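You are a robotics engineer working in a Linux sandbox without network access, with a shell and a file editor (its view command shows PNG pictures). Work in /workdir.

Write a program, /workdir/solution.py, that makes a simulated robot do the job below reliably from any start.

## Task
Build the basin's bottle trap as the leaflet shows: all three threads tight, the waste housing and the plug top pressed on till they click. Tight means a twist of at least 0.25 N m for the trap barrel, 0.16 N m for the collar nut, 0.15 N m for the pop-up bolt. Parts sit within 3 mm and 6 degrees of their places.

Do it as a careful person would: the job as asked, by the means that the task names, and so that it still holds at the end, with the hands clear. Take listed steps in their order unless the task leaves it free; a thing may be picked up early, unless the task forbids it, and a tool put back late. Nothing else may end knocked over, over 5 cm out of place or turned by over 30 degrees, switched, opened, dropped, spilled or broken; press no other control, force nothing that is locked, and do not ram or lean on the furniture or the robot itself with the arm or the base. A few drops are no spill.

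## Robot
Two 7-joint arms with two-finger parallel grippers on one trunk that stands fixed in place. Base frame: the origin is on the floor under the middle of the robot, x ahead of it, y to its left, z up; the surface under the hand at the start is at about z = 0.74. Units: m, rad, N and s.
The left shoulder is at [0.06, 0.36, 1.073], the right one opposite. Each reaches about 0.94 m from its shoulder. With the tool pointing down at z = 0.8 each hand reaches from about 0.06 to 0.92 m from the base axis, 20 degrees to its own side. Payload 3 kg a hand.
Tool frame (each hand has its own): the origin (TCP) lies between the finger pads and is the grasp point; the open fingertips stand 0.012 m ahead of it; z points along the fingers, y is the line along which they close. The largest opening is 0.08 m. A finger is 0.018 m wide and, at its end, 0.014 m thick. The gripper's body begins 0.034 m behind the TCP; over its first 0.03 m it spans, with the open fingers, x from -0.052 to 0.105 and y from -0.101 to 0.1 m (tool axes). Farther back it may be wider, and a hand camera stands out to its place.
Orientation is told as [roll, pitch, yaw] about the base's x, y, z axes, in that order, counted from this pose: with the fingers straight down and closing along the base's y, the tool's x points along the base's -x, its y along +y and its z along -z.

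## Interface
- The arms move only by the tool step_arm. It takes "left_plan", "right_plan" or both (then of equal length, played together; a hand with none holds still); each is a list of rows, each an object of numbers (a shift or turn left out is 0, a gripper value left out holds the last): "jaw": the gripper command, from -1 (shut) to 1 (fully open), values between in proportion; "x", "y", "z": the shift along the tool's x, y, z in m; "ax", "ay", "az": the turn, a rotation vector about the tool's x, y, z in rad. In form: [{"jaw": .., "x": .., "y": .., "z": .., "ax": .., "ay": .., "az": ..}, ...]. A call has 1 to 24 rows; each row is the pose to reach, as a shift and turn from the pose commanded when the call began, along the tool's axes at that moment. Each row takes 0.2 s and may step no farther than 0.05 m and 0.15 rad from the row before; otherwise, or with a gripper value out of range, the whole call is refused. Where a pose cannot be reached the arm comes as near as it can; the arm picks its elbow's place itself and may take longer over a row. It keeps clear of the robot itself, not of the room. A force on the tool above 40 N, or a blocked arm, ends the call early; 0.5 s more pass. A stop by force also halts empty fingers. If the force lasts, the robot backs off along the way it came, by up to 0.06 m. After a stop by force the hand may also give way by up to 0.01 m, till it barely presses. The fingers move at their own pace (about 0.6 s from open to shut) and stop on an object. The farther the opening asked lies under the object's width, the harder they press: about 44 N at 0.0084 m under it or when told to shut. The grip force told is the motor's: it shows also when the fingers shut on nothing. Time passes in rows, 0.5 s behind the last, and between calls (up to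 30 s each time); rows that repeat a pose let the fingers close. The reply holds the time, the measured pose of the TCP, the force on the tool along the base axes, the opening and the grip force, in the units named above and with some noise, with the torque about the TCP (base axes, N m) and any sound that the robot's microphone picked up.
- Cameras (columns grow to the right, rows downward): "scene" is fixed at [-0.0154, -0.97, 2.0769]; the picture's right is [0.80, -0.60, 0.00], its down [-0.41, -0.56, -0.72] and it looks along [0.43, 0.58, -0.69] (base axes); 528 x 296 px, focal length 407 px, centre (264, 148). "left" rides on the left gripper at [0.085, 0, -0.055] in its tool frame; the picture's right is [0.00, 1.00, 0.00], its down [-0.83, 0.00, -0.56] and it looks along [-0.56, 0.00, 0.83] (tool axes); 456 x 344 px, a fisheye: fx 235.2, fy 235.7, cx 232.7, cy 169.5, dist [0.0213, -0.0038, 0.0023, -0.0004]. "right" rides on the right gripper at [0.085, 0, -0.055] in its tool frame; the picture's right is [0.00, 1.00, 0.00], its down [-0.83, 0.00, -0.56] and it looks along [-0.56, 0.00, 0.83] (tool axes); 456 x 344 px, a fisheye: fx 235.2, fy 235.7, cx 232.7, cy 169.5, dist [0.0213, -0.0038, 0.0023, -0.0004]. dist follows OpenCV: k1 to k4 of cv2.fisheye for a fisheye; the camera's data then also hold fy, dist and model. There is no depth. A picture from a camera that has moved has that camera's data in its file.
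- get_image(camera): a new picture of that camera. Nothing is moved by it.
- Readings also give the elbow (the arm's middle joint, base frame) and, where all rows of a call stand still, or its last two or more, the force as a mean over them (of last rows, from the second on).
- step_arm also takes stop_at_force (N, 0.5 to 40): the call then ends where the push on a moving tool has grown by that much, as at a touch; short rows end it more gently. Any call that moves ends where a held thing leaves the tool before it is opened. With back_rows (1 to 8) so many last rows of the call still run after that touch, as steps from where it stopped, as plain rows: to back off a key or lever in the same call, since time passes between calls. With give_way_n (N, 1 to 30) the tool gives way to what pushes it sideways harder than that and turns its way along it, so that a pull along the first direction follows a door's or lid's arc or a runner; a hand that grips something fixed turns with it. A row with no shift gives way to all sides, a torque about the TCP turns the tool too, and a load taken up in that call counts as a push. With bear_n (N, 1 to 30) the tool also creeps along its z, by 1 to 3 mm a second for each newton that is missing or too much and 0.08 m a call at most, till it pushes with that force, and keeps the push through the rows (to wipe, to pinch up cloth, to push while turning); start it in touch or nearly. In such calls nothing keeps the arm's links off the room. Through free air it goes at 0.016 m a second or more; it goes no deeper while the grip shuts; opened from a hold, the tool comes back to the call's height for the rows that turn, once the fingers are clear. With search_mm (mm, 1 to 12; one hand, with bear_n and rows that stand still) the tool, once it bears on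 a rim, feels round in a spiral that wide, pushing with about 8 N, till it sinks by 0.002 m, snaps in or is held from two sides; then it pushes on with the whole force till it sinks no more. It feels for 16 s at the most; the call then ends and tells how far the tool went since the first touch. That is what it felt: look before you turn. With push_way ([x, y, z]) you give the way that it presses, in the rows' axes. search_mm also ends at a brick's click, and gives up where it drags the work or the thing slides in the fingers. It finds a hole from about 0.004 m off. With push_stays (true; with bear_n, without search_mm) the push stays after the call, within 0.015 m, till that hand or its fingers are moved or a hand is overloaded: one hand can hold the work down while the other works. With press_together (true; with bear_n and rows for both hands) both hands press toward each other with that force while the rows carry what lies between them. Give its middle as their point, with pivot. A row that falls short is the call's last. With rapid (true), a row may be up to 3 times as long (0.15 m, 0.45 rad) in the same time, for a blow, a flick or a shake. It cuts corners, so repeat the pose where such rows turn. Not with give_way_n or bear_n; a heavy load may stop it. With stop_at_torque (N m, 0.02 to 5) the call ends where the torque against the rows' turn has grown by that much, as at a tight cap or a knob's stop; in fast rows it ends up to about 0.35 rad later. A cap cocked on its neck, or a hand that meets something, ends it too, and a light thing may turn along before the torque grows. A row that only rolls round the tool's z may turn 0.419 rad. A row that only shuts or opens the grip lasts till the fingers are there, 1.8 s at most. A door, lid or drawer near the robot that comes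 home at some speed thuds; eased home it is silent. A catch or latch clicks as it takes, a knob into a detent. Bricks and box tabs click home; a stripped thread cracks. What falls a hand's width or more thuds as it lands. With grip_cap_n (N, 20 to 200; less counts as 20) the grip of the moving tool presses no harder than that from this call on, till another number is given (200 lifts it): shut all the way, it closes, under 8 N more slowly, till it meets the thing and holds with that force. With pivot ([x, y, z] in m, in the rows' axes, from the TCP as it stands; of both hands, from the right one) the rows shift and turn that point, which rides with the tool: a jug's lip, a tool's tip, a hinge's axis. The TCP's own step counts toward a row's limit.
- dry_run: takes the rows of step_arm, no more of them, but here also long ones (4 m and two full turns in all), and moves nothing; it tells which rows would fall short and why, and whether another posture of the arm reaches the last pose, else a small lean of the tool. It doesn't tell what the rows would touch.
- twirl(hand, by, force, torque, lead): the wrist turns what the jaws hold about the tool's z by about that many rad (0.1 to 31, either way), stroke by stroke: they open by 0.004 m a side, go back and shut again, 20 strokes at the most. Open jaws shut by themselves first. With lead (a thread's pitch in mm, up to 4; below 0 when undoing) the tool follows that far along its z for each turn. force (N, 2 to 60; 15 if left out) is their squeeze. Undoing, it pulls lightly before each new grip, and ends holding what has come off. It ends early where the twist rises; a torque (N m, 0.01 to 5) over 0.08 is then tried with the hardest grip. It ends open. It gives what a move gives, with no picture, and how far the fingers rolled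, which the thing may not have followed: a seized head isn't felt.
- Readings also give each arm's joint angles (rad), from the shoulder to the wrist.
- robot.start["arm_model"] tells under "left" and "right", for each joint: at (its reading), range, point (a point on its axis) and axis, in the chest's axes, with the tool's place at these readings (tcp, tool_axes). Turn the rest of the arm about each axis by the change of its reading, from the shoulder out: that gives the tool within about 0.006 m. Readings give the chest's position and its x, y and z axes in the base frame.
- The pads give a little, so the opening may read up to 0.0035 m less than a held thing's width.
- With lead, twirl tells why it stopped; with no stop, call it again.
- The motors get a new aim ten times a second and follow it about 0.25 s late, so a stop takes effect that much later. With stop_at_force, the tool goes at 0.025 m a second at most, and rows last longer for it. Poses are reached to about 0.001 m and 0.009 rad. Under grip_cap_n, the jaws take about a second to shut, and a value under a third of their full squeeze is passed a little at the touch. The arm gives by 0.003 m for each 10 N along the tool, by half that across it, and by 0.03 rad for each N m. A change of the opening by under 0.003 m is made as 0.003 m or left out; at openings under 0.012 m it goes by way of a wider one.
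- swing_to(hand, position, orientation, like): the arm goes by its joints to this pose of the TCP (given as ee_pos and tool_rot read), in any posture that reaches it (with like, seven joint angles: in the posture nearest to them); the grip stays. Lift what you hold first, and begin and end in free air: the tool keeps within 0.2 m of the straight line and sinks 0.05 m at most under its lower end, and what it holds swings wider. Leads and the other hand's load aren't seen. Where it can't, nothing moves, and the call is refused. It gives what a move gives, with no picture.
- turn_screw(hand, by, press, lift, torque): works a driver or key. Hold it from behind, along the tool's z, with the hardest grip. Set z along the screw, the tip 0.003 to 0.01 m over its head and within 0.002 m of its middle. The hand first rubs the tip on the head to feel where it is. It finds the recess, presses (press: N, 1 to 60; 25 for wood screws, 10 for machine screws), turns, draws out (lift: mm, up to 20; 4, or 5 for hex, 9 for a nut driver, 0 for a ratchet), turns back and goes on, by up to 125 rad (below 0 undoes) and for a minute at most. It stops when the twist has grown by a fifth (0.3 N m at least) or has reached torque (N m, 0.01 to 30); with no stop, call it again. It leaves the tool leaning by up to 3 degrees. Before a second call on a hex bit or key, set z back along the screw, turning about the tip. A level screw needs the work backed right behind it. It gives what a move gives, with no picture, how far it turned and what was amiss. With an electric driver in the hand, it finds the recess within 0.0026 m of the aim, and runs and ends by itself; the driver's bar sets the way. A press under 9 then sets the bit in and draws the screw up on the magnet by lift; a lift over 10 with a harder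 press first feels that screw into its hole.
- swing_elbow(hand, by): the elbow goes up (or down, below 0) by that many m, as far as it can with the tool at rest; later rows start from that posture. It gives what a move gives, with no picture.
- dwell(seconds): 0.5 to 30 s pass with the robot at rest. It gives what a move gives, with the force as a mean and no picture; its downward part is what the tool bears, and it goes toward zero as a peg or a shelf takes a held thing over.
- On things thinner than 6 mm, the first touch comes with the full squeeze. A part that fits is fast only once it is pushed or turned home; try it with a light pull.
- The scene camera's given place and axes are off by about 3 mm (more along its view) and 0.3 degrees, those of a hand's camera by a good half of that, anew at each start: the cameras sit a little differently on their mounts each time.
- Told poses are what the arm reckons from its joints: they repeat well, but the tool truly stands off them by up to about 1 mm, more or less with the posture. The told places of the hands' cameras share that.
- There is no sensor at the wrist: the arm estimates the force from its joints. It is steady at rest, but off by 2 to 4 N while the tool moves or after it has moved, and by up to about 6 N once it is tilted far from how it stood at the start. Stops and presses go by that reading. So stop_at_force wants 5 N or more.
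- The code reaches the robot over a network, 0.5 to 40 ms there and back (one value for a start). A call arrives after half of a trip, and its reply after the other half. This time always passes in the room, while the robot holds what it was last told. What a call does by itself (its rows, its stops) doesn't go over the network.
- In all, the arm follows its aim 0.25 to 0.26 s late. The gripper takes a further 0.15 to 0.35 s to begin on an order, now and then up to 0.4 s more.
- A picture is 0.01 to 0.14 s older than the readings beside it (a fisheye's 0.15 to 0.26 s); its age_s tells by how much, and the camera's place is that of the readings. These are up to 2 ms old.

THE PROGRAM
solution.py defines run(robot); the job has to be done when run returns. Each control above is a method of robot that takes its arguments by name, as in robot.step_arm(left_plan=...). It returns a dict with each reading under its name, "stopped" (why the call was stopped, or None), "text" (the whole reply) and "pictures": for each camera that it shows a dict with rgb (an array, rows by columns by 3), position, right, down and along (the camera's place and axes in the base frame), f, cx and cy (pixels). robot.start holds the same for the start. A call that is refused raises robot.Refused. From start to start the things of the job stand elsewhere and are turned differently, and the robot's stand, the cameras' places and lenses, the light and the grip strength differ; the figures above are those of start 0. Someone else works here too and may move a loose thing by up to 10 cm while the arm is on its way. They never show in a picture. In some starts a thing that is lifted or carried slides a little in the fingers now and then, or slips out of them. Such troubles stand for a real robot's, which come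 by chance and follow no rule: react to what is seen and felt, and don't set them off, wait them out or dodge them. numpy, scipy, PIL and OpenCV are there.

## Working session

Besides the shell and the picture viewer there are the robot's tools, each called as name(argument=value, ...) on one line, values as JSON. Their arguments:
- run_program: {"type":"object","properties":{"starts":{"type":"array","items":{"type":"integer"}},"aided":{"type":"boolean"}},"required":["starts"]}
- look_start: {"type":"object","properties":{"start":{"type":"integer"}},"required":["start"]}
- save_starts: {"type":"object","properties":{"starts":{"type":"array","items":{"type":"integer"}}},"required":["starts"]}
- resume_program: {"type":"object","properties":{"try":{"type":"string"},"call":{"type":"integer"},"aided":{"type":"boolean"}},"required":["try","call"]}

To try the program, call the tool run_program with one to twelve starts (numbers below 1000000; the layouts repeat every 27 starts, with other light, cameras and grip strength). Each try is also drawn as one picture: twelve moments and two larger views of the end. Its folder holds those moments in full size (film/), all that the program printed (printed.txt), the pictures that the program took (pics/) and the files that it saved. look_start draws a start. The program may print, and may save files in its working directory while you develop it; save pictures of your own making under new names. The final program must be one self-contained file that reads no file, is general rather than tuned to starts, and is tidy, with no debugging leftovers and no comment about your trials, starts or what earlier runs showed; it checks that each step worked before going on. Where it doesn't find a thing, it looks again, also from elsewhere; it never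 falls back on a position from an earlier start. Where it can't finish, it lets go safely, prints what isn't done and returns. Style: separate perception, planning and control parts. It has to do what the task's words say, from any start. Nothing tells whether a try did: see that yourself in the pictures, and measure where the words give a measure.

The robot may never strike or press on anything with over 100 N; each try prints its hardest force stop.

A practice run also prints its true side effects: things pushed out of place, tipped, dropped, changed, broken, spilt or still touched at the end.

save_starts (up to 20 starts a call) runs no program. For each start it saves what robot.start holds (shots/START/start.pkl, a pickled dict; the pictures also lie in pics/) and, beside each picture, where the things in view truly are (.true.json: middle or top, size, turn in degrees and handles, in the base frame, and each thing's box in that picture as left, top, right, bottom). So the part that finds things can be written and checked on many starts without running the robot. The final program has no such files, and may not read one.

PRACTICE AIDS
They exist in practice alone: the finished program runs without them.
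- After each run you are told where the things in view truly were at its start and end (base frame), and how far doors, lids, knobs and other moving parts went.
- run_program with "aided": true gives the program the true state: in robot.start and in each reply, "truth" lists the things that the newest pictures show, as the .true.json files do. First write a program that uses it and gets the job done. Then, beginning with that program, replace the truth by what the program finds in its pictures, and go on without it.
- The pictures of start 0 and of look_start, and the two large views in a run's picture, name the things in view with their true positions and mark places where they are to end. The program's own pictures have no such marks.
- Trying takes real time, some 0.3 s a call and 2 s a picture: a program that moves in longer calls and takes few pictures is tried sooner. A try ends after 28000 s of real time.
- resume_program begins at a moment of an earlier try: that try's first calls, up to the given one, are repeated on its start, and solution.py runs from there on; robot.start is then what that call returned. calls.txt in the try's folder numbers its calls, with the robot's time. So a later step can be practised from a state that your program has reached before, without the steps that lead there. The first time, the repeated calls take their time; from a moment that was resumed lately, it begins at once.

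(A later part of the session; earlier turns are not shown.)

```bash
cd /workdir; cat src/10_geometry.py; cat devtail.py; cat ed.py; cat lg.sh; cat dv.py
```

```text
"""Builds a basin's bottle trap from its loose parts with two arms.

Perception fits solids of revolution to the edges in the hand cameras' pictures.
Planning picks grasps and hand poses that the arms reach and that touch nothing.
Control moves the arms, guards every contact and works the threads.
The job goes through the leaflet's steps and checks each before the next.
"""
import copy
import time
from collections import namedtuple
from contextlib import contextmanager
from functools import partial
from itertools import chain, islice, pairwise, product
from operator import itemgetter

import cv2
import numpy as np
from scipy.spatial.transform import Rotation

# ======================================================================
# Geometry
# ======================================================================

X, Y, Z = np.eye(3)
HANDS = ("left", "right")
TABLE_Z = 0.740
BOARD_Z = TABLE_Z + 0.008
BOARD_HALF = np.array([0.1275, 0.37])
PAD_CENTRE, PAD_HALF = 0.003, 0.009
SPINS = np.linspace(0, 2 * np.pi, 24, endpoint=False)


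def unit(v):
    return v / (np.linalg.norm(v, axis=-1, keepdims=True) + 1e-12)


def heading(angle):
    return np.array([np.cos(angle), np.sin(angle), 0.0])


def azimuth(v):
    return float(np.arctan2(v[1], v[0]))


def wrap(angle):
    return (angle + np.pi) % (2 * np.pi) - np.pi


def between(a, b):
    """The angle between two unit vectors."""
    return float(np.arccos(np.clip(a @ b, -1, 1)))


def turn(vector):
    """The rotation matrix of a rotation vector."""
    return cv2.Rodrigues(np.asarray(vector, float))[0]


def turn_of(matrix):
    """The rotation vector of a rotation matrix."""
    return Rotation.from_matrix(matrix).as_rotvec()


def axes_from(z, x_hint):
    """Right-handed axes with the given z and with x as near as it can be to the hint."""
    z = unit(np.asarray(z, float))
    x = unit(x_hint - z * (z @ x_hint))
    return np.stack([x, np.cross(z, x), z], axis=1)


class Pose:
    """A rigid transform: the origin t and the axes R of one frame in another."""

    def __init__(self, t=(0, 0, 0), R=np.eye(3)):
        self.t, self.R = np.array(t, float), np.array(R, float)

    def __call__(self, points):
        return points @ self.R.T + self.t

    def __matmul__(self, other):
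        return Pose(self(other.t), self.R @ other.R)

    def local(self, points):
        return (points - self.t) @ self.R

    def inverse(self):
        return Pose(-self.t @ self.R, self.R.T)

    def shifted(self, shift):
        return Pose(self.t + shift, self.R)

    def backed(self, distance):
        """The pose drawn back along its own z."""
        return self.shifted(-distance * self.axis)

    def at_height(self, z):
        return self.shifted((z - self.t[2]) * Z)

    def turned(self, vector, about):
        M = turn(vector)
        return Pose(about + M @ (self.t - about), M @ self.R)

    def gap(self, other):
        """Distance and angle to another pose."""
        return np.linalg.norm(other.t - self.t), np.linalg.norm(turn_of(self.R.T @ other.R))

    def toward(self, other, share):
        return Pose(self.t + share * (other.t - self.t), self.R @ turn(share * turn_of(self.R.T @ other.R)))

    @property
    def axis(self):
        return self.R[:, 2]

    @property
    def tilt(self):
        return between(self.axis, Z)


def spun(pose, spins=SPINS):
    """The pose turned about the vertical through its origin by each of the angles."""
    return [pose.turned(spin * Z, pose.t) for spin in spins]


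class Lathe:
    """A solid of revolution.

    Its outline runs counter-clockwise through (radius, height, weight) in mm; the weight says how
    much the rim at that corner counts as an edge in a picture.
    """

    CELL, BORDER, STEP = 0.0005, 0.02, 0.0015

    def __init__(self, outline, frame=Pose()):
        corners = np.array(outline, float)
        self.frame = frame
        self.r, self.z, self.weight = corners[:, 0] / 1000, corners[:, 1] / 1000, corners[:, 2]
        self.dr, self.dz = np.roll(self.r, -1) - self.r, np.roll(self.z, -1) - self.z
        length = np.hypot(self.dr, self.dz)
        self.nr, self.nz = self.dz / length, -self.dr / length
        counts = (2 * np.pi * self.r / self.STEP).astype(int)
        self.rim = np.repeat(np.arange(len(counts)), counts)
        self.rim_angle = np.concatenate([np.linspace(0, 2 * np.pi, n, endpoint=False) for n in counts])
        counts = np.where(self.nr > 0.3, (length / self.STEP).astype(int), 0)
        self.wall = np.repeat(np.arange(len(counts)), counts)
        self.wall_share = np.concatenate([(np.arange(n) + 0.5) / max(n, 1) for n in counts])
        self.field = self._distance_field()

    def _distance_field(self):
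        r, z = np.meshgrid(np.arange(0, self.r.max() + self.BORDER, self.CELL),
                           np.arange(self.z.min() - self.BORDER, self.z.max() + self.BORDER, self.CELL))
        nearest, inside = np.full(r.shape, np.inf), np.zeros(r.shape, bool)
        for r0, z0, dr, dz in zip(self.r, self.z, self.dr, self.dz):
            if r0 == 0 and dr == 0:
                continue
            share = np.clip(((r - r0) * dr + (z - z0) * dz) / (dr * dr + dz * dz), 0, 1)
            nearest = np.minimum(nearest, np.hypot(r - r0 - share * dr, z - z0 - share * dz))
            if dz:
                inside ^= ((z0 > z) != (z0 + dz > z)) & (r < r0 + (z - z0) * dr / dz)
        return np.where(inside, -nearest, nearest).astype(np.float32)

    def distance(self, points):
        """Signed distance of points, given in the part's frame, from the surface."""
        p = self.frame.local(points)
        col = np.hypot(p[..., 0], p[..., 1]) / self.CELL
        row = (p[..., 2] - self.z.min() + self.BORDER) / self.CELL
        i = np.clip(np.rint(row), 0, self.field.shape[0] - 1).astype(int)
        j = np.minimum(np.rint(col), self.field.shape[1] - 1).astype(int)
        near = self.field[i, j]
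        beyond = np.hypot(row - i, col - j)
        return near + np.where(beyond > 1, 0.8 * beyond * self.CELL, 0)

    def edges(self, eye, stride):
        """Rims and limbs as seen from the eye: points, tangents, weights and places on the outline."""
        e = self.frame.local(eye)
        reach, bearing = np.hypot(e[0], e[1]) + 1e-9, azimuth(e)
        i, a = self.rim[::stride], self.rim_angle[::stride]
        out, up = reach * np.cos(a - bearing) - self.r[i], e[2] - self.z[i]
        before, after = (self.nr[k] * out + self.nz[k] * up > 0 for k in (i - 1, i))
        weight = np.where(before != after, np.maximum(self.weight[i], 0.6), self.weight[i] * before)
        j, share = self.wall[::stride], self.wall_share[::stride]
        cosine = (self.nr[j] * self.r[j] - self.nz[j] * (e[2] - self.z[j])) / (self.nr[j] * reach)
        spread = np.arccos(np.clip(cosine, -1, 1))
        b, j, share = np.r_[bearing + spread, bearing - spread], np.tile(j, 2), np.tile(share, 2)
        r, z = np.r_[self.r[i], self.r[j] + share * self.dr[j]], np.r_[self.z[i], self.z[j] + share * self.dz[j]]
        angle = np.r_[a, b]
        points = np.c_[r * np.cos(angle), r * np.sin(angle), z]
        tangents = np.r_[np.c_[-np.sin(a), np.cos(a), 0 * a],
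                         np.c_[-self.nz[j] * np.cos(b), -self.nz[j] * np.sin(b), self.nr[j]]]
        weight = np.r_[weight, np.tile(0.7 * (np.abs(cosine) < 0.98), 2)]
        keep = weight > 0
        return self.frame(points[keep]), tangents[keep] @ self.frame.R.T, weight[keep], np.r_[i, j + share][keep]

    def skin(self, spacing):
        """Points all over the surface and their normals, in the part's frame."""
        points, normals = [], []
        for r0, z0, dr, dz, nr, nz in zip(self.r, self.z, self.dr, self.dz, self.nr, self.nz):
            n = int(np.hypot(dr, dz) / spacing) + 1
            for share in (np.arange(n) + 0.5) / n:
                r = r0 + share * dr
                a = np.linspace(0, 2 * np.pi, int(2 * np.pi * r / spacing), endpoint=False)
                points.append(np.c_[r * np.cos(a), r * np.sin(a), z0 + share * dz + 0 * a])
                normals.append(np.c_[nr * np.cos(a), nr * np.sin(a), nz + 0 * a])
        return self.frame(np.concatenate(points)), np.concatenate(normals) @ self.frame.R.T


class Shape:
    """A thing's form and colour. Its frame has the origin at the foot and z along its axis."""

    def __init__(self, colour, *lathes):
        self.colour, self.lathes = colour, lathes
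        self.height, self.radius = lathes[0].z.max(), lathes[0].r.max()
        self.middle = self.height / 2 * Z
        skins = [lathe.skin(0.005) for lathe in lathes]
        self.skin, self.normals = (np.concatenate(columns) for columns in zip(*skins))
        self.bound = np.linalg.norm(self.skin - self.middle, axis=1).max() + 0.003
        self.round = len(lathes) == 1

    def distance(self, points):
        return np.minimum.reduce([lathe.distance(points) for lathe in self.lathes])

    def hides(self, points, eye):
        """Whether the shape lies between each point and the eye, all given in its frame."""
        ray = unit(eye - points)
        along = ((self.middle - points) * ray).sum(axis=1)
        aside = np.linalg.norm(points + along[:, None] * ray - self.middle, axis=1)
        near = np.flatnonzero((aside < self.bound) & (along > -self.bound))
        steps = np.maximum(along[near] - self.bound, 0.001)[:, None] + np.arange(0, 2 * self.bound, 0.002)
        hidden = np.zeros(len(points), bool)
        marched = points[near, None] + steps[..., None] * ray[near, None]
        hidden[near] = (self.distance(marched) < -0.0004).any(axis=1)
        return hidden

    def edges(self, eye, stride):
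        found = [lathe.edges(eye, stride) for lathe in self.lathes]
        points, tangents, weights, places = (np.concatenate(columns) for columns in zip(*found))
        seen = ~self.hides(points, eye)
        return points[seen], tangents[seen], weights[seen], places[seen]


class Slab:
    """The outline of the board's top, with its frame at the middle of the top."""

    colour, middle, bound = None, np.zeros(3), 0.4

    def edges(self, eye, stride):
        points, tangents = [], []
        for along, across in ((0, 1), (1, 0)):
            for side in (-1, 1):
                run = np.arange(0.01 - BOARD_HALF[along], BOARD_HALF[along] - 0.01, 0.006)
                points.append(run[:, None] * np.eye(3)[along] + side * BOARD_HALF[across] * np.eye(3)[across])
                tangents.append(np.tile(np.eye(3)[along], (len(run), 1)))
        points = np.concatenate(points)
        return points, np.concatenate(tangents), np.full(len(points), 0.5), np.zeros(len(points))

    def hides(self, points, eye):
        return np.zeros(len(points), bool)


# ---- dev ----
import pickle, traceback, functools
_S=dict(n=0,saved=[],depth=0,rig=None,truth={},t0=time.time()); _F=open('log.txt','w')
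_TN={'hair sieve':'sieve','base seal':'seal','dip tube':'tube','tube washer':'washer','waste gasket':'gasket','strainer flange':'flange','trap barrel':'barrel','collar nut':'nut','waste housing':'housing','pop-up bolt':'bolt','plug top':'plug','trap base':'base'}
def _f(x):
    if isinstance(x,Pose): return f'<{x.t[0]*1000:.1f} {x.t[1]*1000:.1f} {x.t[2]*1000:.1f} t{np.degrees(x.tilt):.1f} x{np.degrees(azimuth(x.R[:,0])):.0f}>'
    if isinstance(x,(float,np.floating)): return f'{x:.4g}'
    if isinstance(x,np.ndarray): return str(np.round(x,4).tolist())
    if isinstance(x,Carry): return f'Carry({x.cost:.1f} {x.hand} {_f(x.grasp)})'
    if isinstance(x,Grasp): return f'G{_f(x.tool)}w{x.width}'
    if isinstance(x,(tuple,list)): return '('+' '.join(map(_f,x))+')' if len(x)<7 else f'[{len(x)}]'
    if isinstance(x,View): return f'v{x.k}'
    if isinstance(x,(str,int,bool,np.bool_)) or x is None: return str(x)
    return '.'
def _log(*a):
    r=_S['rig']; _F.write(f"{_S['n']:4d} {r.readings['time_s'] if r else 0:6.0f} "+' '*_S['depth']+' '.join(map(_f,a))+'\n'); _F.flush()
_print=print
def print(*a): _log('PRINT',*a); _print(f"[{_S['n']}]",*[str(x)[:170] for x in a])
def _tr(n):
    t=_S['truth'].get(n)
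    return f"TRUTH {t['centre']} t{t['tilt']} y{t['yaw']}" if t else ''
def _trace(owner,name,after=None,enter=True):
    f=owner[name] if isinstance(owner,dict) else getattr(owner,name)
    def g(*a,**k):
        args=a if isinstance(owner,dict) else a[1:]
        if enter: _log(name,*args)
        _S['depth']+=1; t=time.process_time()
        try: r=f(*a,**k)
        finally: _S['depth']-=1
        t=time.process_time()-t
        if not enter: _log(name,*args,'->',r,after(a,r) if after else '',f'cpu{t:.0f}' if t>2 else '')
        return r
    owner.__setitem__(name,g) if isinstance(owner,dict) else setattr(owner,name,g)
_call=Rig.call
def _c(self,control,**k):
    _S['n']+=1; _S['rig']=self; r=_call(self,control,**k)
    if r.get('stopped') and 'as was asked' not in r['stopped']: _log('STOPPED',r['stopped'])
    for l in r['text'].split('\n'):
        if 'heard' in l or 'fall short' in l: _log('TEXT',l[:220])
    return r
Rig.call=_c
_look=Rig.look
def _l(self,hand):
    v=_look(self,hand); v.k=len(_S['saved']); R=self.readings
    _S['truth']={_TN[t['name']]:t for t in R.get('truth') or [] if t['name'] in _TN}
    _S['saved'].append(dict(name=str(_S['n']),cam=hand,pic=R['pictures'][hand],truth=R.get('truth'),read={k:x for k,x in R.items() if k.startswith(hand)},
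        things={k:(p.t,p.R) for k,p in _S['job'].world.things.items()},built=list(_S['job'].world.built),mounts={h:(m.t,m.R) for h,m in self.mounts.items()}))
    return v
Rig.look=_l
def _mid(a,r):
    if r[1] is None: return ''
    off=SHAPES[a[0]].middle+(0.0175*X if a[0]=='barrel' else 0); return f'mid{_f(r[1](off))} '+_tr(a[0])
def _held(a,r):
    off=SHAPES[a[0]].middle+(0.0175*X if a[0]=='barrel' else 0); d=a[1].gap(r[1]); return f'd{_f(r[1].t-a[1].t)} a{d[1]:.3f} mid{_f((a[2][0].tool@r[1])(off))} '+_tr(a[0])
G=globals()
for n in('refit','fit_on_trap','search'): _trace(G,n,_mid,False)
_trace(G,'fit_held',_held,False); _trace(G,'fit_slid',_held,False); _trace(G,'thread_ripple',None,False)
_trace(Rig,'feel',lambda a,r:f'at{_f(a[0].pose(a[1]))} F{_f(a[0].force(a[1]))}',False)
_trace(Rig,'grip',lambda a,r:f"w{a[0].width(a[1])} f{a[0].readings[a[1]+'_finger_force']}",False)
_trace(Rig,'push',lambda a,r:f'z{a[0].pose(a[1]).t[2]:.4f} F{_f(a[0].force(a[1]))}',False)
_trace(Rig,'strains',None,False); _trace(Hands,'sink',None,False); _trace(G,'fit_lean',None,False); _trace(Rig,'swing')
for n in('to_trap','to_free_spot','outlet_turn'): _trace(Planner,n,None,False)
for n in('travel','_leave','take','let_go','lower','press','wind','twist','pass_over','hook_over','hold_as'): _trace(Hands,n)
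for n in('survey','relocate','find','inspect','look_at'): _trace(Scout,n)
for n in('recover','move_aside','set_down','put_on','press_on','turn_part','tighten','hold_trap','release_trap','turn_over','straighten','check_last_step'): _trace(Job,n)
_trace(Scout,'aim_at',lambda a,r:_f(a[0].world.things[a[1]])+_tr(a[1]),False)
_install=Job.install
def _i(self,name):
    _log('=====',name,f"real{time.time()-_S['t0']:.0f} cpu{time.process_time():.0f}"); _dump(self); return _install(self,name)
_tighten=Job.tighten
def _t(self,name): _dump(self); return _tighten(self,name)
Job.tighten=_t
def _dump(self):
    w=self.world; P=lambda p:(p.t,p.R)
    pickle.dump(dict(things={k:P(p) for k,p in w.things.items()},board=P(w.board),built=w.built,mounts={h:P(m) for h,m in self.rig.mounts.items()},done=self.done,fastened=self.fastened,at_work=self.hands.at_work,inspected=self.scout.inspected,start=_S['start'],n=_S['n'],readings={k:x for k,x in self.rig.readings.items() if k not in('pictures','truth')}),open(f"state{_S['n']}.pkl",'wb'))
Job.install=_i
def run(robot):
    st=pickle.load(open(RESUME,'rb')) if RESUME else None
    if st:
        for k,x in {**st['readings'],**st['start']}.items(): robot.start.setdefault(k,x)
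    _S['start']={k:robot.start[k] for k in('arm_model','chest position','chest axes')}
    job=_S['job']=Job(robot); _S['rig']=job.rig
    try:
        try:
            if st:
                w=job.world; w.board=Pose(*st['board']); w.things.update({k:Pose(*p) for k,p in st['things'].items()}); w.built+=st['built']; job.done+=st['done']; job.fastened|=st.get('fastened',set())
                job.rig.mounts.update({h:Pose(*p) for h,p in st['mounts'].items()}); job.hands.at_work.update(st['at_work']); job.scout.inspected|=st['inspected']; _S['n']=st['n']
                if 'EXTRA' in G: EXTRA(job)
                for name in STEPS:
                    if name not in job.done: job.attempt(lambda:job.build_up_to(name),f'fitting the {name}')
            else: job.build()
        except Setback as s: print(f'Stopping: {s}')
        job.finish()
    except Exception: _print(traceback.format_exc()[-900:]); _log(traceback.format_exc())
    finally: pickle.dump(_S['saved'],open('saved.pkl','wb'))
import sys
def sub(f,a,b,n=1):
    import glob
    p=glob.glob(f'/workdir/src/{f}*.py')[0] if not f.endswith('.py') else '/workdir/'+f
    s=open(p).read()
    assert s.count(a)>=1,(f,a[:60],'missing')
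    assert n==0 or s.count(a)==n,(f,a[:60],s.count(a))
    open(p,'w').write(s.replace(a,b))
#!/bin/bash
# lg.sh run from to [width]
awk -v a=$2 -v b=$3 '$1>=a && $1<=b || $1!~/^[0-9]+$/' /workdir/runs/$1/log.txt | sed -E 's/ +/ /g; s/\(v[0-9 v]+\)//; s/ \. / /' | cut -c1-${4:-190}
import glob,pickle,numpy as np,cv2
def build(upto='99'):
    return ''.join(open(f).read() for f in sorted(glob.glob('/workdir/src/*.py')) if f.split('/')[-1][:2]<=upto)
exec(compile(build(),'built','exec'))
TN={'hair sieve':'sieve','base seal':'seal','dip tube':'tube','tube washer':'washer','waste gasket':'gasket','strainer flange':'flange','trap barrel':'barrel','collar nut':'nut','waste housing':'housing','pop-up bolt':'bolt','plug top':'plug','trap base':'base','grey draining board':'holder'}
def rpy2R(r): return Rotation.from_euler('xyz',r).as_matrix()@np.diag([-1.,1,-1])
def tpose(t):
    n=TN[t['name']]; s=SHAPES[n]; c=np.array(t['centre']); y=np.radians(t['yaw'])
    if n=='holder': return Pose([c[0],c[1],BOARD_Z])
    if t['tilt']>60:
        a=heading(y-np.pi/2)*(-1 if n=='bolt' else 1); ti=np.radians(t['tilt']); a=a*np.sin(ti)+Z*np.cos(ti); R=axes_from(a,heading(y))
    else: R=axes_from(Z,heading(y))
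    off=s.middle+(0.0175*X if n=='barrel' else 0)
    P=Pose(c-R@off,R)
    if t['tilt']==0 and abs(P.t[2]-BOARD_Z)<0.0012: P.t[2]=BOARD_Z
    return P
def loadrun(run):
    S=pickle.load(open(f'/workdir/runs/{run}/saved.pkl','rb')); mounts={h:Pose() for h in HANDS}; out=[]
    for s in S:
        h=s['cam']
        if h=='scene': continue
        r=s['read']; v=View(s['pic'],h,Pose(r[h+'_ee_pos'],rpy2R(r[h+'_tool_rot'])),r[h+'_width'],mounts)
        v.name=s['name']; v.rgb=s['pic']['rgb']; v.raw={TN[t['name']]:t for t in (s['truth'] or []) if t['name'] in TN}; v.truth={k:tpose(t) for k,t in v.raw.items()}; out.append(v)
    return out
def draw(v,things,sc=3,crop=None,mask=False,label=''):
    im=np.ascontiguousarray(v.rgb).copy()
    if mask: im[v.open_to<1]=(im[v.open_to<1]*0.7+np.array([60,0,60])).astype(np.uint8)
    im=cv2.resize(im,None,fx=sc,fy=sc,interpolation=cv2.INTER_CUBIC)
    for n,p in things.items():
        c=Contour(v,n,p,things.items())
        for q,w in zip(c.pixels,c.weights):
            cv2.circle(im,tuple(np.rint(((q+0.5)*sc-0.5)*16).astype(int)),16,(255,0,0) if w>0.4 else (255,0,255),-1,cv2.LINE_AA,4)
    if crop is not None:
        c,r=crop; u=((v.project(c)+0.5)*sc).astype(int); r=int(r*sc); im=np.pad(im,((r,r),(r,r),(0,0)))
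        u=np.clip(u,0,np.array(im.shape[1::-1])-2*r); im=im[u[1]:u[1]+2*r,u[0]:u[0]+2*r]
    im=np.ascontiguousarray(im[::-1,::-1]); cv2.putText(im,label,(4,16),0,0.55,(255,255,0),2); return im
def sheet(ims,cols,out='/workdir/tmp/a.png'):
    H=max(i.shape[0] for i in ims);W=max(i.shape[1] for i in ims)
    ims=[np.pad(i,((0,H-i.shape[0]),(0,W-i.shape[1]),(0,0))) for i in ims]
    while len(ims)%cols: ims.append(np.zeros_like(ims[0]))
    cv2.imwrite(out,np.vstack([np.hstack(ims[i:i+cols]) for i in range(0,len(ims),cols)])[:,:,::-1])
def load2(run):
    S=pickle.load(open(f'/workdir/runs/{run}/saved.pkl','rb')); V=loadrun(run)
    for k,(s,v) in enumerate(zip(S,V)):
        v.k=k; v.mounts={h:Pose(*p) for h,p in s['mounts'].items()}; v.things={n:Pose(*p) for n,p in s['things'].items()}; v.built=s['built']; v.read=s['read']
    return V
def wld(v):
    w=World(); w.things=dict(v.things); w.built=list(v.built); w.board=Pose(w.things['holder'].t,turn(Z*(azimuth(w.things['peg'].t-w.things['holder'].t)-np.arctan2(.32,.06)))); return w
def byname(V,*ns): return [next(v for v in V if int(v.name)==n) for n in ns]
def start_of(run):
    return pickle.load(open(sorted(glob.glob(f'/workdir/runs/{run}/state*.pkl'))[0],'rb'))['start']
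def fp(x): return f'<{x.t[0]*1000:.1f} {x.t[1]*1000:.1f} {x.t[2]*1000:.1f} t{np.degrees(x.tilt):.1f} x{np.degrees(azimuth(x.R[:,0])):.0f}>'
```

```bash
cd /workdir; cat src/40_planning.py | head -330
```

```text
# ======================================================================
# Planning
# ======================================================================

DOWN = np.diag([-1.0, 1.0, -1.0])
HOVER, SIDE_HOVER, OVER_TRAP, OVERSHOOT = 0.05, 0.075, 0.022, 0.004
# The wrist lies so far behind the TCP, and can be at most so far from the shoulder.
WRIST, ARM_LENGTH = 0.207, 0.815
CAMERA = Pose([0.085, 0, -0.055], axes_from([-0.56, 0, 0.83], Y))
BODY_BOXES = [(-0.019, 0.019, -0.101, 0.101, -0.06, -0.034), (-0.03, 0.03, -0.101, 0.101, -0.1, -0.06),
              (-0.052, -0.028, -0.016, 0.016, -0.075, -0.04), (0.03, 0.08, -0.01, 0.01, -0.095, -0.068),
              (0.078, 0.105, -0.013, 0.013, -0.08, -0.048)]
FINGER_BOXES = [(-0.009, 0.009, 0.0, 0.014, -0.007, 0.012), (-0.009, 0.009, 0.001, 0.02, -0.02, -0.007),
                (-0.009, 0.009, 0.003, 0.028, -0.034, -0.02)]

# How a hand holds a part: the tool's pose in the part's frame, the width held and the opening on the way in.
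Grasp = namedtuple("Grasp", "tool width opening cost")
Carry = namedtuple("Carry", "cost hand grasp targets")
# A clockwise sweep of a hand round an upright part; first is the tool's pose at its start, from the part's foot.
Sweep = namedtuple("Sweep", "cost hand first angle")
# How one hand holds the trap, lifted so far, while the other twists a part on it.
Counter = namedtuple("Counter", "cost hand grasp lift sweep")


def box_skin(boxes, spacing):
    points = []
    for box in boxes:
        ticks = [np.linspace(a, b, int(np.ceil((b - a) / spacing)) + 1) for a, b in np.reshape(box, (3, 2))]
        grid = np.stack(np.meshgrid(*ticks, indexing="ij"), axis=-1)
        outer = np.ones(grid.shape[:3], bool)
        outer[1:-1, 1:-1, 1:-1] = False
        points.append(grid[outer])
    return np.concatenate(points)


BODY_SKIN, FINGER_SKIN = box_skin(BODY_BOXES, 0.011), box_skin(FINGER_BOXES, 0.005)


def hand_probes(opening, load=None):
    """Balls that cover a hand, its wrist and its load: their centres in the tool frame and their radii."""
    finger = FINGER_SKIN + opening / 2 * Y
    wrist = np.outer(np.arange(-0.125, -0.25, -0.025), Z)
    groups = [(finger, 0.001), (finger * (1, -1, 1), 0.001), (BODY_SKIN, 0.004), (wrist, 0.05)]
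    groups += [] if load is None else [(load, 0.0)]
    return np.concatenate([g for g, _ in groups]), np.concatenate([np.full(len(g), radius) for g, radius in groups])


def hand_distance(points, tool, opening):
    """The distance of points from a hand."""
    p = tool.local(points)
    p[..., 1] = np.abs(p[..., 1])
    fingers = np.array(FINGER_BOXES) + opening / 2 * np.array([0, 0, 1, 1, 0, 0])
    nearest = np.hypot(np.maximum(np.hypot(p[..., 0], p[..., 1]) - 0.05, 0), np.maximum(p[..., 2] + 0.1, 0))
    for box in np.r_[BODY_BOXES, fingers]:
        nearest = np.minimum(nearest, np.linalg.norm(p - np.clip(p, box[::2], box[1::2]), axis=-1))
    return nearest


def pointing(spin, pitch=0.0):
    """Tool axes with the fingers down and the camera toward the spin's heading, then pitched toward the camera."""
    return turn((spin + np.pi) * Z) @ DOWN @ turn(pitch * Y)


def lean_and_spin(R):
    """Tool axes as the lean of the fingers from straight down, a rotation vector, and the spin before it."""
    lean = unit(np.cross(-Z, R[:, 2])) * between(-Z, R[:, 2])
    return lean, azimuth(turn(-lean) @ R[:, 0])


def blend(a, b, share, laps=0):
    """A tool pose on the way from a to b; the spin takes the short way and so many whole laps more."""
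    (lean_a, spin_a), (lean_b, spin_b) = lean_and_spin(a.R), lean_and_spin(b.R)
    spin = spin_a + share * (wrap(spin_b - spin_a) + 2 * np.pi * laps)
    return Pose(a.t + share * (b.t - a.t), turn(lean_a + share * (lean_b - lean_a)) @ pointing(spin))


def leg_between(a, b, laps=0):
    """Tool poses close together from just after a up to b; none if the two are the same."""
    angle = sum(blend(a, b, s, laps).gap(blend(a, b, s + 0.125, laps))[1] for s in np.arange(0, 1, 0.125))
    count = int(np.ceil(max(a.gap(b)[0] / 0.015, angle / 0.12) - 0.02))
    return [blend(a, b, (i + 1) / count, laps) for i in range(count)]


def within_reach(tool, shoulder):
    """The tool's pose, with its wrist leaning toward the shoulder as far as the arm needs."""
    arm = tool.backed(WRIST).t - shoulder
    return tool.turned(max(np.linalg.norm(arm) + 0.025 - ARM_LENGTH, 0) / WRIST * unit(np.cross(arm, Z)), tool.t)


def detours(start, goal, shoulder):
    """Yields the corners of ways between two tool poses, the more direct ones first.

    A way may draw a leaning hand back, rise, and bend toward the shoulder.
    """
    yield [start, goal]
    higher = max(start.t[2], goal.t[2])
    leaning = [pose.axis[2] > -0.75 for pose in (start, goal)]
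    levels = np.arange(higher, max(higher, 1.02) + 0.09, 0.02)
    for pull, back, level in product((0.0, 0.07, 0.16), (0.0, 0.05, 0.1) if any(leaning) else (0.0,), levels):
        halves = []
        for end, leans in zip((start, goal), leaning):
            drawn = end.backed(back * leans)
            raised = drawn.at_height(max(level, drawn.t[2]))
            pulled = raised.shifted(pull * unit((shoulder - raised.t) * (1, 1, 0)))
            halves.append([end, drawn, within_reach(raised, shoulder), within_reach(pulled, shoulder)])
        yield halves[0] + halves[1][::-1]


class Kinematics:
    """An arm's joints, from the model that the robot tells."""

    def __init__(self, model, chest):
        self.home = np.array(model["at"])
        self.low, self.high = np.array(model["range"]).T
        self.points, self.axes = chest(np.array(model["point"])), unit(np.array(model["axis"]) @ chest.R.T)
        self.tool = chest @ Pose(model["tcp"], Rotation.from_matrix(np.array(model["tool_axes"]).T).as_matrix())
        self.shoulder = self.points[0]

    def chain(self, joints):
        """For rows of joint angles: the tool's place and axes, and each joint's place and axis."""
        R, t = np.tile(np.eye(3), (len(joints), 1, 1)), np.zeros((len(joints), 3))
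        places, axes = [], []
        for point, axis, angle in zip(self.points, self.axes, (joints - self.home).T):
            places.append(R @ point + t), axes.append(R @ axis)
            R = R @ Rotation.from_rotvec(np.outer(angle, axis)).as_matrix()
            t = places[-1] - R @ point
        return R @ self.tool.t + t, R @ self.tool.R, np.stack(places, axis=1), np.stack(axes, axis=1)

    def solve(self, tools):
        """For tool poses: the strain on the arm (infinite if out of reach), its joints' places and its angles."""
        goal_t, goal_R = np.array([p.t for p in tools]), np.array([p.R for p in tools])
        joints = np.tile(self.home, (len(tools), 1))
        spins = np.array([lean_and_spin(R)[1] for R in goal_R]) - lean_and_spin(self.tool.R)[1]
        joints[:, 6] += wrap(spins) * np.sign(self.axes[6, 2])
        low, high = np.r_[self.low[:3], 0.55, self.low[4:6], -99], np.r_[self.high[:6], 99]
        for _ in range(36):
            t, R, places, axes = self.chain(joints)
            error = np.c_[goal_t - t, 0.3 * Rotation.from_matrix(goal_R @ R.transpose(0, 2, 1)).as_rotvec()]
            J = np.concatenate([np.cross(axes, t[:, None] - places), 0.3 * axes], axis=2)
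            step = (J @ np.linalg.solve(J.transpose(0, 2, 1) @ J + 2e-4 * np.eye(6), error[..., None]))[..., 0]
            joints = np.clip(joints + step / np.maximum(np.abs(step).max(axis=1, keepdims=True) / 0.25, 1), low, high)
        middle = (self.low[6] + self.high[6]) / 2
        joints[:, 6] = middle + wrap(joints[:, 6] - middle)
        room = np.minimum(joints - self.low, self.high - joints)
        room[:, 3] = np.minimum(room[:, 3], joints[:, 3] - 0.6)
        strain = (np.maximum(1 - room / 0.5, 0) ** 2).sum(axis=1) * 4 + 0.3 * joints[:, 2] ** 2
        strain[(np.linalg.norm(error, axis=1) > 0.001) | (room.min(axis=1) < 0.1)] = np.inf
        return strain, places, joints


def grasp_at(centre, spin, pitch, width, gap, short=0.0, cost=0.0):
    """A grasp with the pads' middle at the centre, or so much short of it."""
    tool = Pose(centre, pointing(spin, pitch)).backed(PAD_CENTRE + short)
    return Grasp(tool, width, min(width + 2 * gap, 0.08), cost)


def top_grasp(name, spin, pitch, gap=0.006, short=0.0):
    """A grasp at the height at which a part can be held as it is put into the trap."""
    width, lowest = HOLDS[name]
    centre = (lowest + PAD_HALF * (abs(np.cos(pitch)) + abs(np.sin(pitch))) - short * np.cos(pitch)) * Z
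    cost = 1.2 * abs(pitch) + 150 * short + (0.006 - gap) * 200 + (pitch < -0.6)
    return grasp_at(centre, spin, pitch, width, gap, short, cost)


def upright_grasps(name, pitches, shorts=(0.0,)):
    """Grasps from all round a part, with the hand pitched by each of these degrees. Rings are taken by their wall."""
    if name not in RINGS:
        return [top_grasp(name, *choice) for choice in product(SPINS, np.radians(pitches), (0.006, 0.0032), shorts)]
    grasps, offset = [], SHAPES[name].radius - HOLDS[name][0] / 2
    for spin, pitch, side in product(SPINS, np.radians(pitches), (-1, 1)):
        grasp = top_grasp(name, spin, pitch, 0.0052)
        deeper = min(PAD_HALF * abs(np.sin(pitch)), HOLDS[name][1] - 0.0015)
        shift = side * offset * grasp.tool.R[:, 1] - deeper * Z
        grasps.append(grasp._replace(tool=grasp.tool.shifted(shift), cost=7 * abs(pitch)))
    return grasps


def placing_grasps(name):
    """The grasps with which a part may be put on upright."""
    if name in RINGS:
        return upright_grasps(name, (0, -5, 5, -10, 10, -15, 15, -21, 21))
    grasps = upright_grasps(name, (0, -8, 8, -16, 16, -26, 26, 38))
    if name not in ("flange", "plug"):
        grasps += upright_grasps(name, (52, 65, 78, 90), (0, 0.0035, 0.0065))
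    return grasps


def shifting_grasps(name, pose):
    """Other grasps for a part that rests in this pose; they only serve to take it to where there is room."""
    shape, grasps = SHAPES[name], []
    if is_upside_down(name, pose):
        return inverted_grasps(name)
    if pose.tilt < 0.7:
        grasps = upright_grasps(name, (-22, 22, -32, 32, -42, 42, -52, 52))
        higher = {"housing": 0.01, "tube": 0.01, "nut": 0.004}.get(name)
        return grasps + [g._replace(tool=g.tool.shifted(higher * Z), cost=g.cost + 0.5) for g in grasps if higher]
    if name == "barrel":
        for spin, pitch in product((np.pi / 2, -np.pi / 2), np.radians([90, 75, 105, -90, -75, -105])):
            grasps.append(grasp_at(0.005 * Z, spin, pitch, 0.058, 0.005, cost=3.0))
        for spin, pitch in product(SPINS, np.radians([90, 70, -90, -70])):
            grasp = grasp_at(0.052 * Z, spin, pitch, 0.033, 0.005, cost=2.5)
            grasps.append(grasp._replace(tool=shape.lathes[1].frame @ grasp.tool))
        return grasps + upright_grasps(name, (65, 90, -65, -90), (0, 0.0035))
    if name == "bolt":
        across = Pose(shape.middle, axes_from(-X, Z) @ turn(np.pi * X))
        for spin, pitch in product((np.pi / 2, -np.pi / 2), np.radians([0, -15, 15, -30, 30, -45, 45])):
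            lowest = -0.009 + PAD_HALF * (abs(np.cos(pitch)) + abs(np.sin(pitch)))
            grasp = grasp_at(lowest * Z, spin, pitch, shape.height, 0.005, cost=2.0)
            grasps.append(grasp._replace(tool=across @ grasp.tool))
    places = [(shape.height * share, 2 * shape.radius, 0.0) for share in (0.35, 0.5, 0.65)]
    if name == "bolt":
        places += [(0.013, 0.022, 1.5), (0.047, 0.022, 1.5), (0.0, 0.008, 3.0), (0.06, 0.008, 3.0)]
        places += [(-0.0025, 0.008, 4.0), (0.0625, 0.008, 4.0)]
    spins = np.radians([roll + side for roll in (0, 12, -12, 24, -24) for side in (0, 180)])
    pitches = np.radians([side * pitch for pitch in (90, 77, 103, 64, 116, 51, 129) for side in (-1, 1)])
    for (height, width, cost), spin, pitch, short in product(places, spins, pitches, (0, 0.004, 0.0075)):
        grasps.append(grasp_at(height * Z, spin, pitch, width, 0.0045 - short / 5, short, cost + 200 * short))
    return grasps


def hanging_grasps(name, pose):
    """Grasps by the high side of a ring that hangs askew on a rim, with the fingertips just over that rim."""
    shape, width, uphill, grasps = SHAPES[name], HOLDS[name][0], axes_from(pose.axis, Z)[:, 0], []
    wall = pose(shape.middle) + (shape.radius - width / 2) * uphill
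    for side, pitch in product((-np.pi / 2, np.pi / 2), np.radians([0, -8, 8, -16, 16])):
        height = BOARD_Z + STEPS[name].entry + 0.0015 + PAD_HALF * (np.cos(pitch) + abs(np.sin(pitch)))
        grasp = grasp_at([*wall[:2], height], azimuth(uphill) + side, pitch, width, 0.0052, cost=7 * abs(pitch))
        grasps.append(grasp._replace(tool=pose.inverse() @ grasp.tool))
    return grasps


def inverted_grasps(name):
    """Grasps from above for a part that rests upside down."""
    (width, lowest), grasps = HOLDS_UPSIDE_DOWN[name], []
    for spin, pitch in product(SPINS, np.radians([0, -10, 10, -22, 22])):
        height = lowest + PAD_HALF * (np.cos(pitch) + abs(np.sin(pitch)))
        grasp = grasp_at(height * Z, spin, pitch, width, 0.006, cost=5 * abs(pitch))
        grasps.append(grasp._replace(tool=end_for_end(name, Pose()) @ grasp.tool))
    return grasps


def counter_grasps(name):
    """Grasps from the side, with the camera up, by which the other hand holds a part against a twist."""
    if name == "barrel":
        return [grasp_at(OUTLET_HEIGHT * Z + 0.055 * X, np.pi, pitch, 0.032, 0.008) for pitch in np.radians([80, 86])]
    height, pitch = (0.022, 83) if name == "base" else (0.026, 93)
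    return [grasp_at(height * Z, 0.0, np.radians(pitch), 0.056, 0.009, 0.003)]


def longest_run(flags):
    """The indices of the longest run of true flags round a circle."""
    n, best = len(flags), []
    for first in range(n):
        length = next((k for k in range(n) if not flags[(first + k) % n]), n)
        if length > len(best):
            best = [(first + k) % n for k in range(length)]
    return best


class Planner:
    """Chooses hand poses that an arm reaches and that keep clear of the things in the world."""

    def __init__(self, start):
        chest = Pose(start["chest position"], np.array(start["chest axes"], float).T)
        self.arms = {hand: Kinematics(start["arm_model"][hand], chest) for hand in HANDS}
        self.shunned = []

    def setbacks(self, hand, way):
        """How often the hand has had a setback at or near a pose of this way."""
        return sum(any((np.array(tool.gap(pose)) < (0.02, 0.3)).all() for pose in way)
                   for each, tool in self.shunned if each == hand)

    @staticmethod
    def room(world, points, radii, near=(), other_hand=None):
        """For rows of balls: their least distance from the floor and the things named near, and from all else."""
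        tight = (points[..., 2] - radii - world.floor(points, 0.001)).min(axis=1)
        wide = np.full(len(points), 0.05)
        low, high = points.min(axis=(0, 1)), points.max(axis=(0, 1))
        for name, pose in world.things.items():
            shape, middle = SHAPES[name], world.middle(name)
            if np.linalg.norm(middle - np.clip(middle, low, high)) < shape.bound + 0.09:
                ray = points - middle
                rows, cols = np.nonzero(np.einsum("...i,...i", ray, ray) < (shape.bound + 0.025 + radii) ** 2)
                distance = shape.distance(pose.local(points[rows, cols])) - radii[cols]
                np.minimum.at(tight if name in near else wide, rows, distance + 0.0008 * (name in near))
        if other_hand:
            wide = np.minimum(wide, (hand_distance(points, *other_hand) - radii).min(axis=1) - 0.002)
        return tight, wide

    @staticmethod
    def easel_depth(world, points, radii):
        """How far rows of balls reach into the space behind the board in which the leaflet's easel may stand."""
        if world.board is None:
            return np.zeros(len(points))
        x, y, z = np.moveaxis(world.board.local(points), 2, 0)
        depth = np.minimum.reduce([x - 0.14 - 0.3 * z, y + 0.35, 0.14 - y, 0.275 - z]) + radii
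        return np.maximum(depth.max(axis=1), 0)

    def hand_room(self, world, tools, opening, near=(), other_hand=None, load=None):
        """The room round a hand at each pose, as in room, and its depth in the easel's space."""
        centres, radii = hand_probes(opening, load)
        results = []
        for first in range(0, len(tools), 100):
            points = np.array([tool(centres) for tool in tools[first:first + 100]])
            results.append((*self.room(world, points, radii, near, other_hand), self.easel_depth(world, points, radii)))
        return [np.concatenate(column) for column in zip(*results)]

    def arm_costs(self, world, hand, tools):
        """The strain on an arm at each tool pose; infinite where it doesn't reach or its forearm has no room."""
        strain, places, _ = self.arms[hand].solve(tools)
        shares = np.linspace(0, 0.5, 6)[:, None]
        forearm = places[:, 4, None] * (1 - shares) + places[:, 3, None] * shares
        points = np.concatenate([forearm, (places[:, 4, None] + places[:, 6, None]) / 2], axis=1)
        radii = np.full(points.shape[1], 0.068)
        room = np.minimum(*self.room(world, points, radii))
        return np.where(room < 0, np.inf, strain + 100 * self.easel_depth(world, points, radii))

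    def costs(self, world, hand, ways, opening, near=(), other_hand=None, slack=0.0):
        """The cost of each way, a list of tool poses of which the first and the last have to be in reach."""
        cost, alive = np.zeros(len(ways)), np.arange(len(ways))
        shoulder = self.arms[hand].shoulder
        cost[[np.linalg.norm(way[0].backed(WRIST).t - shoulder) > ARM_LENGTH for way in ways]] = np.inf
        for k in range(len(ways[0]) if ways else 0):
            alive = np.flatnonzero(np.isfinite(cost))
            if len(alive):
                tight, wide, easel = self.hand_room(world, [ways[i][k] for i in alive], opening, near, other_hand)
                here = 3 * np.maximum(1 - wide / 0.014, 0) ** 2 + 80 * easel - 500 * np.minimum(tight, 0)
                here[(np.minimum(tight, wide) < -slack) | (easel > 0.075)] = np.inf
```

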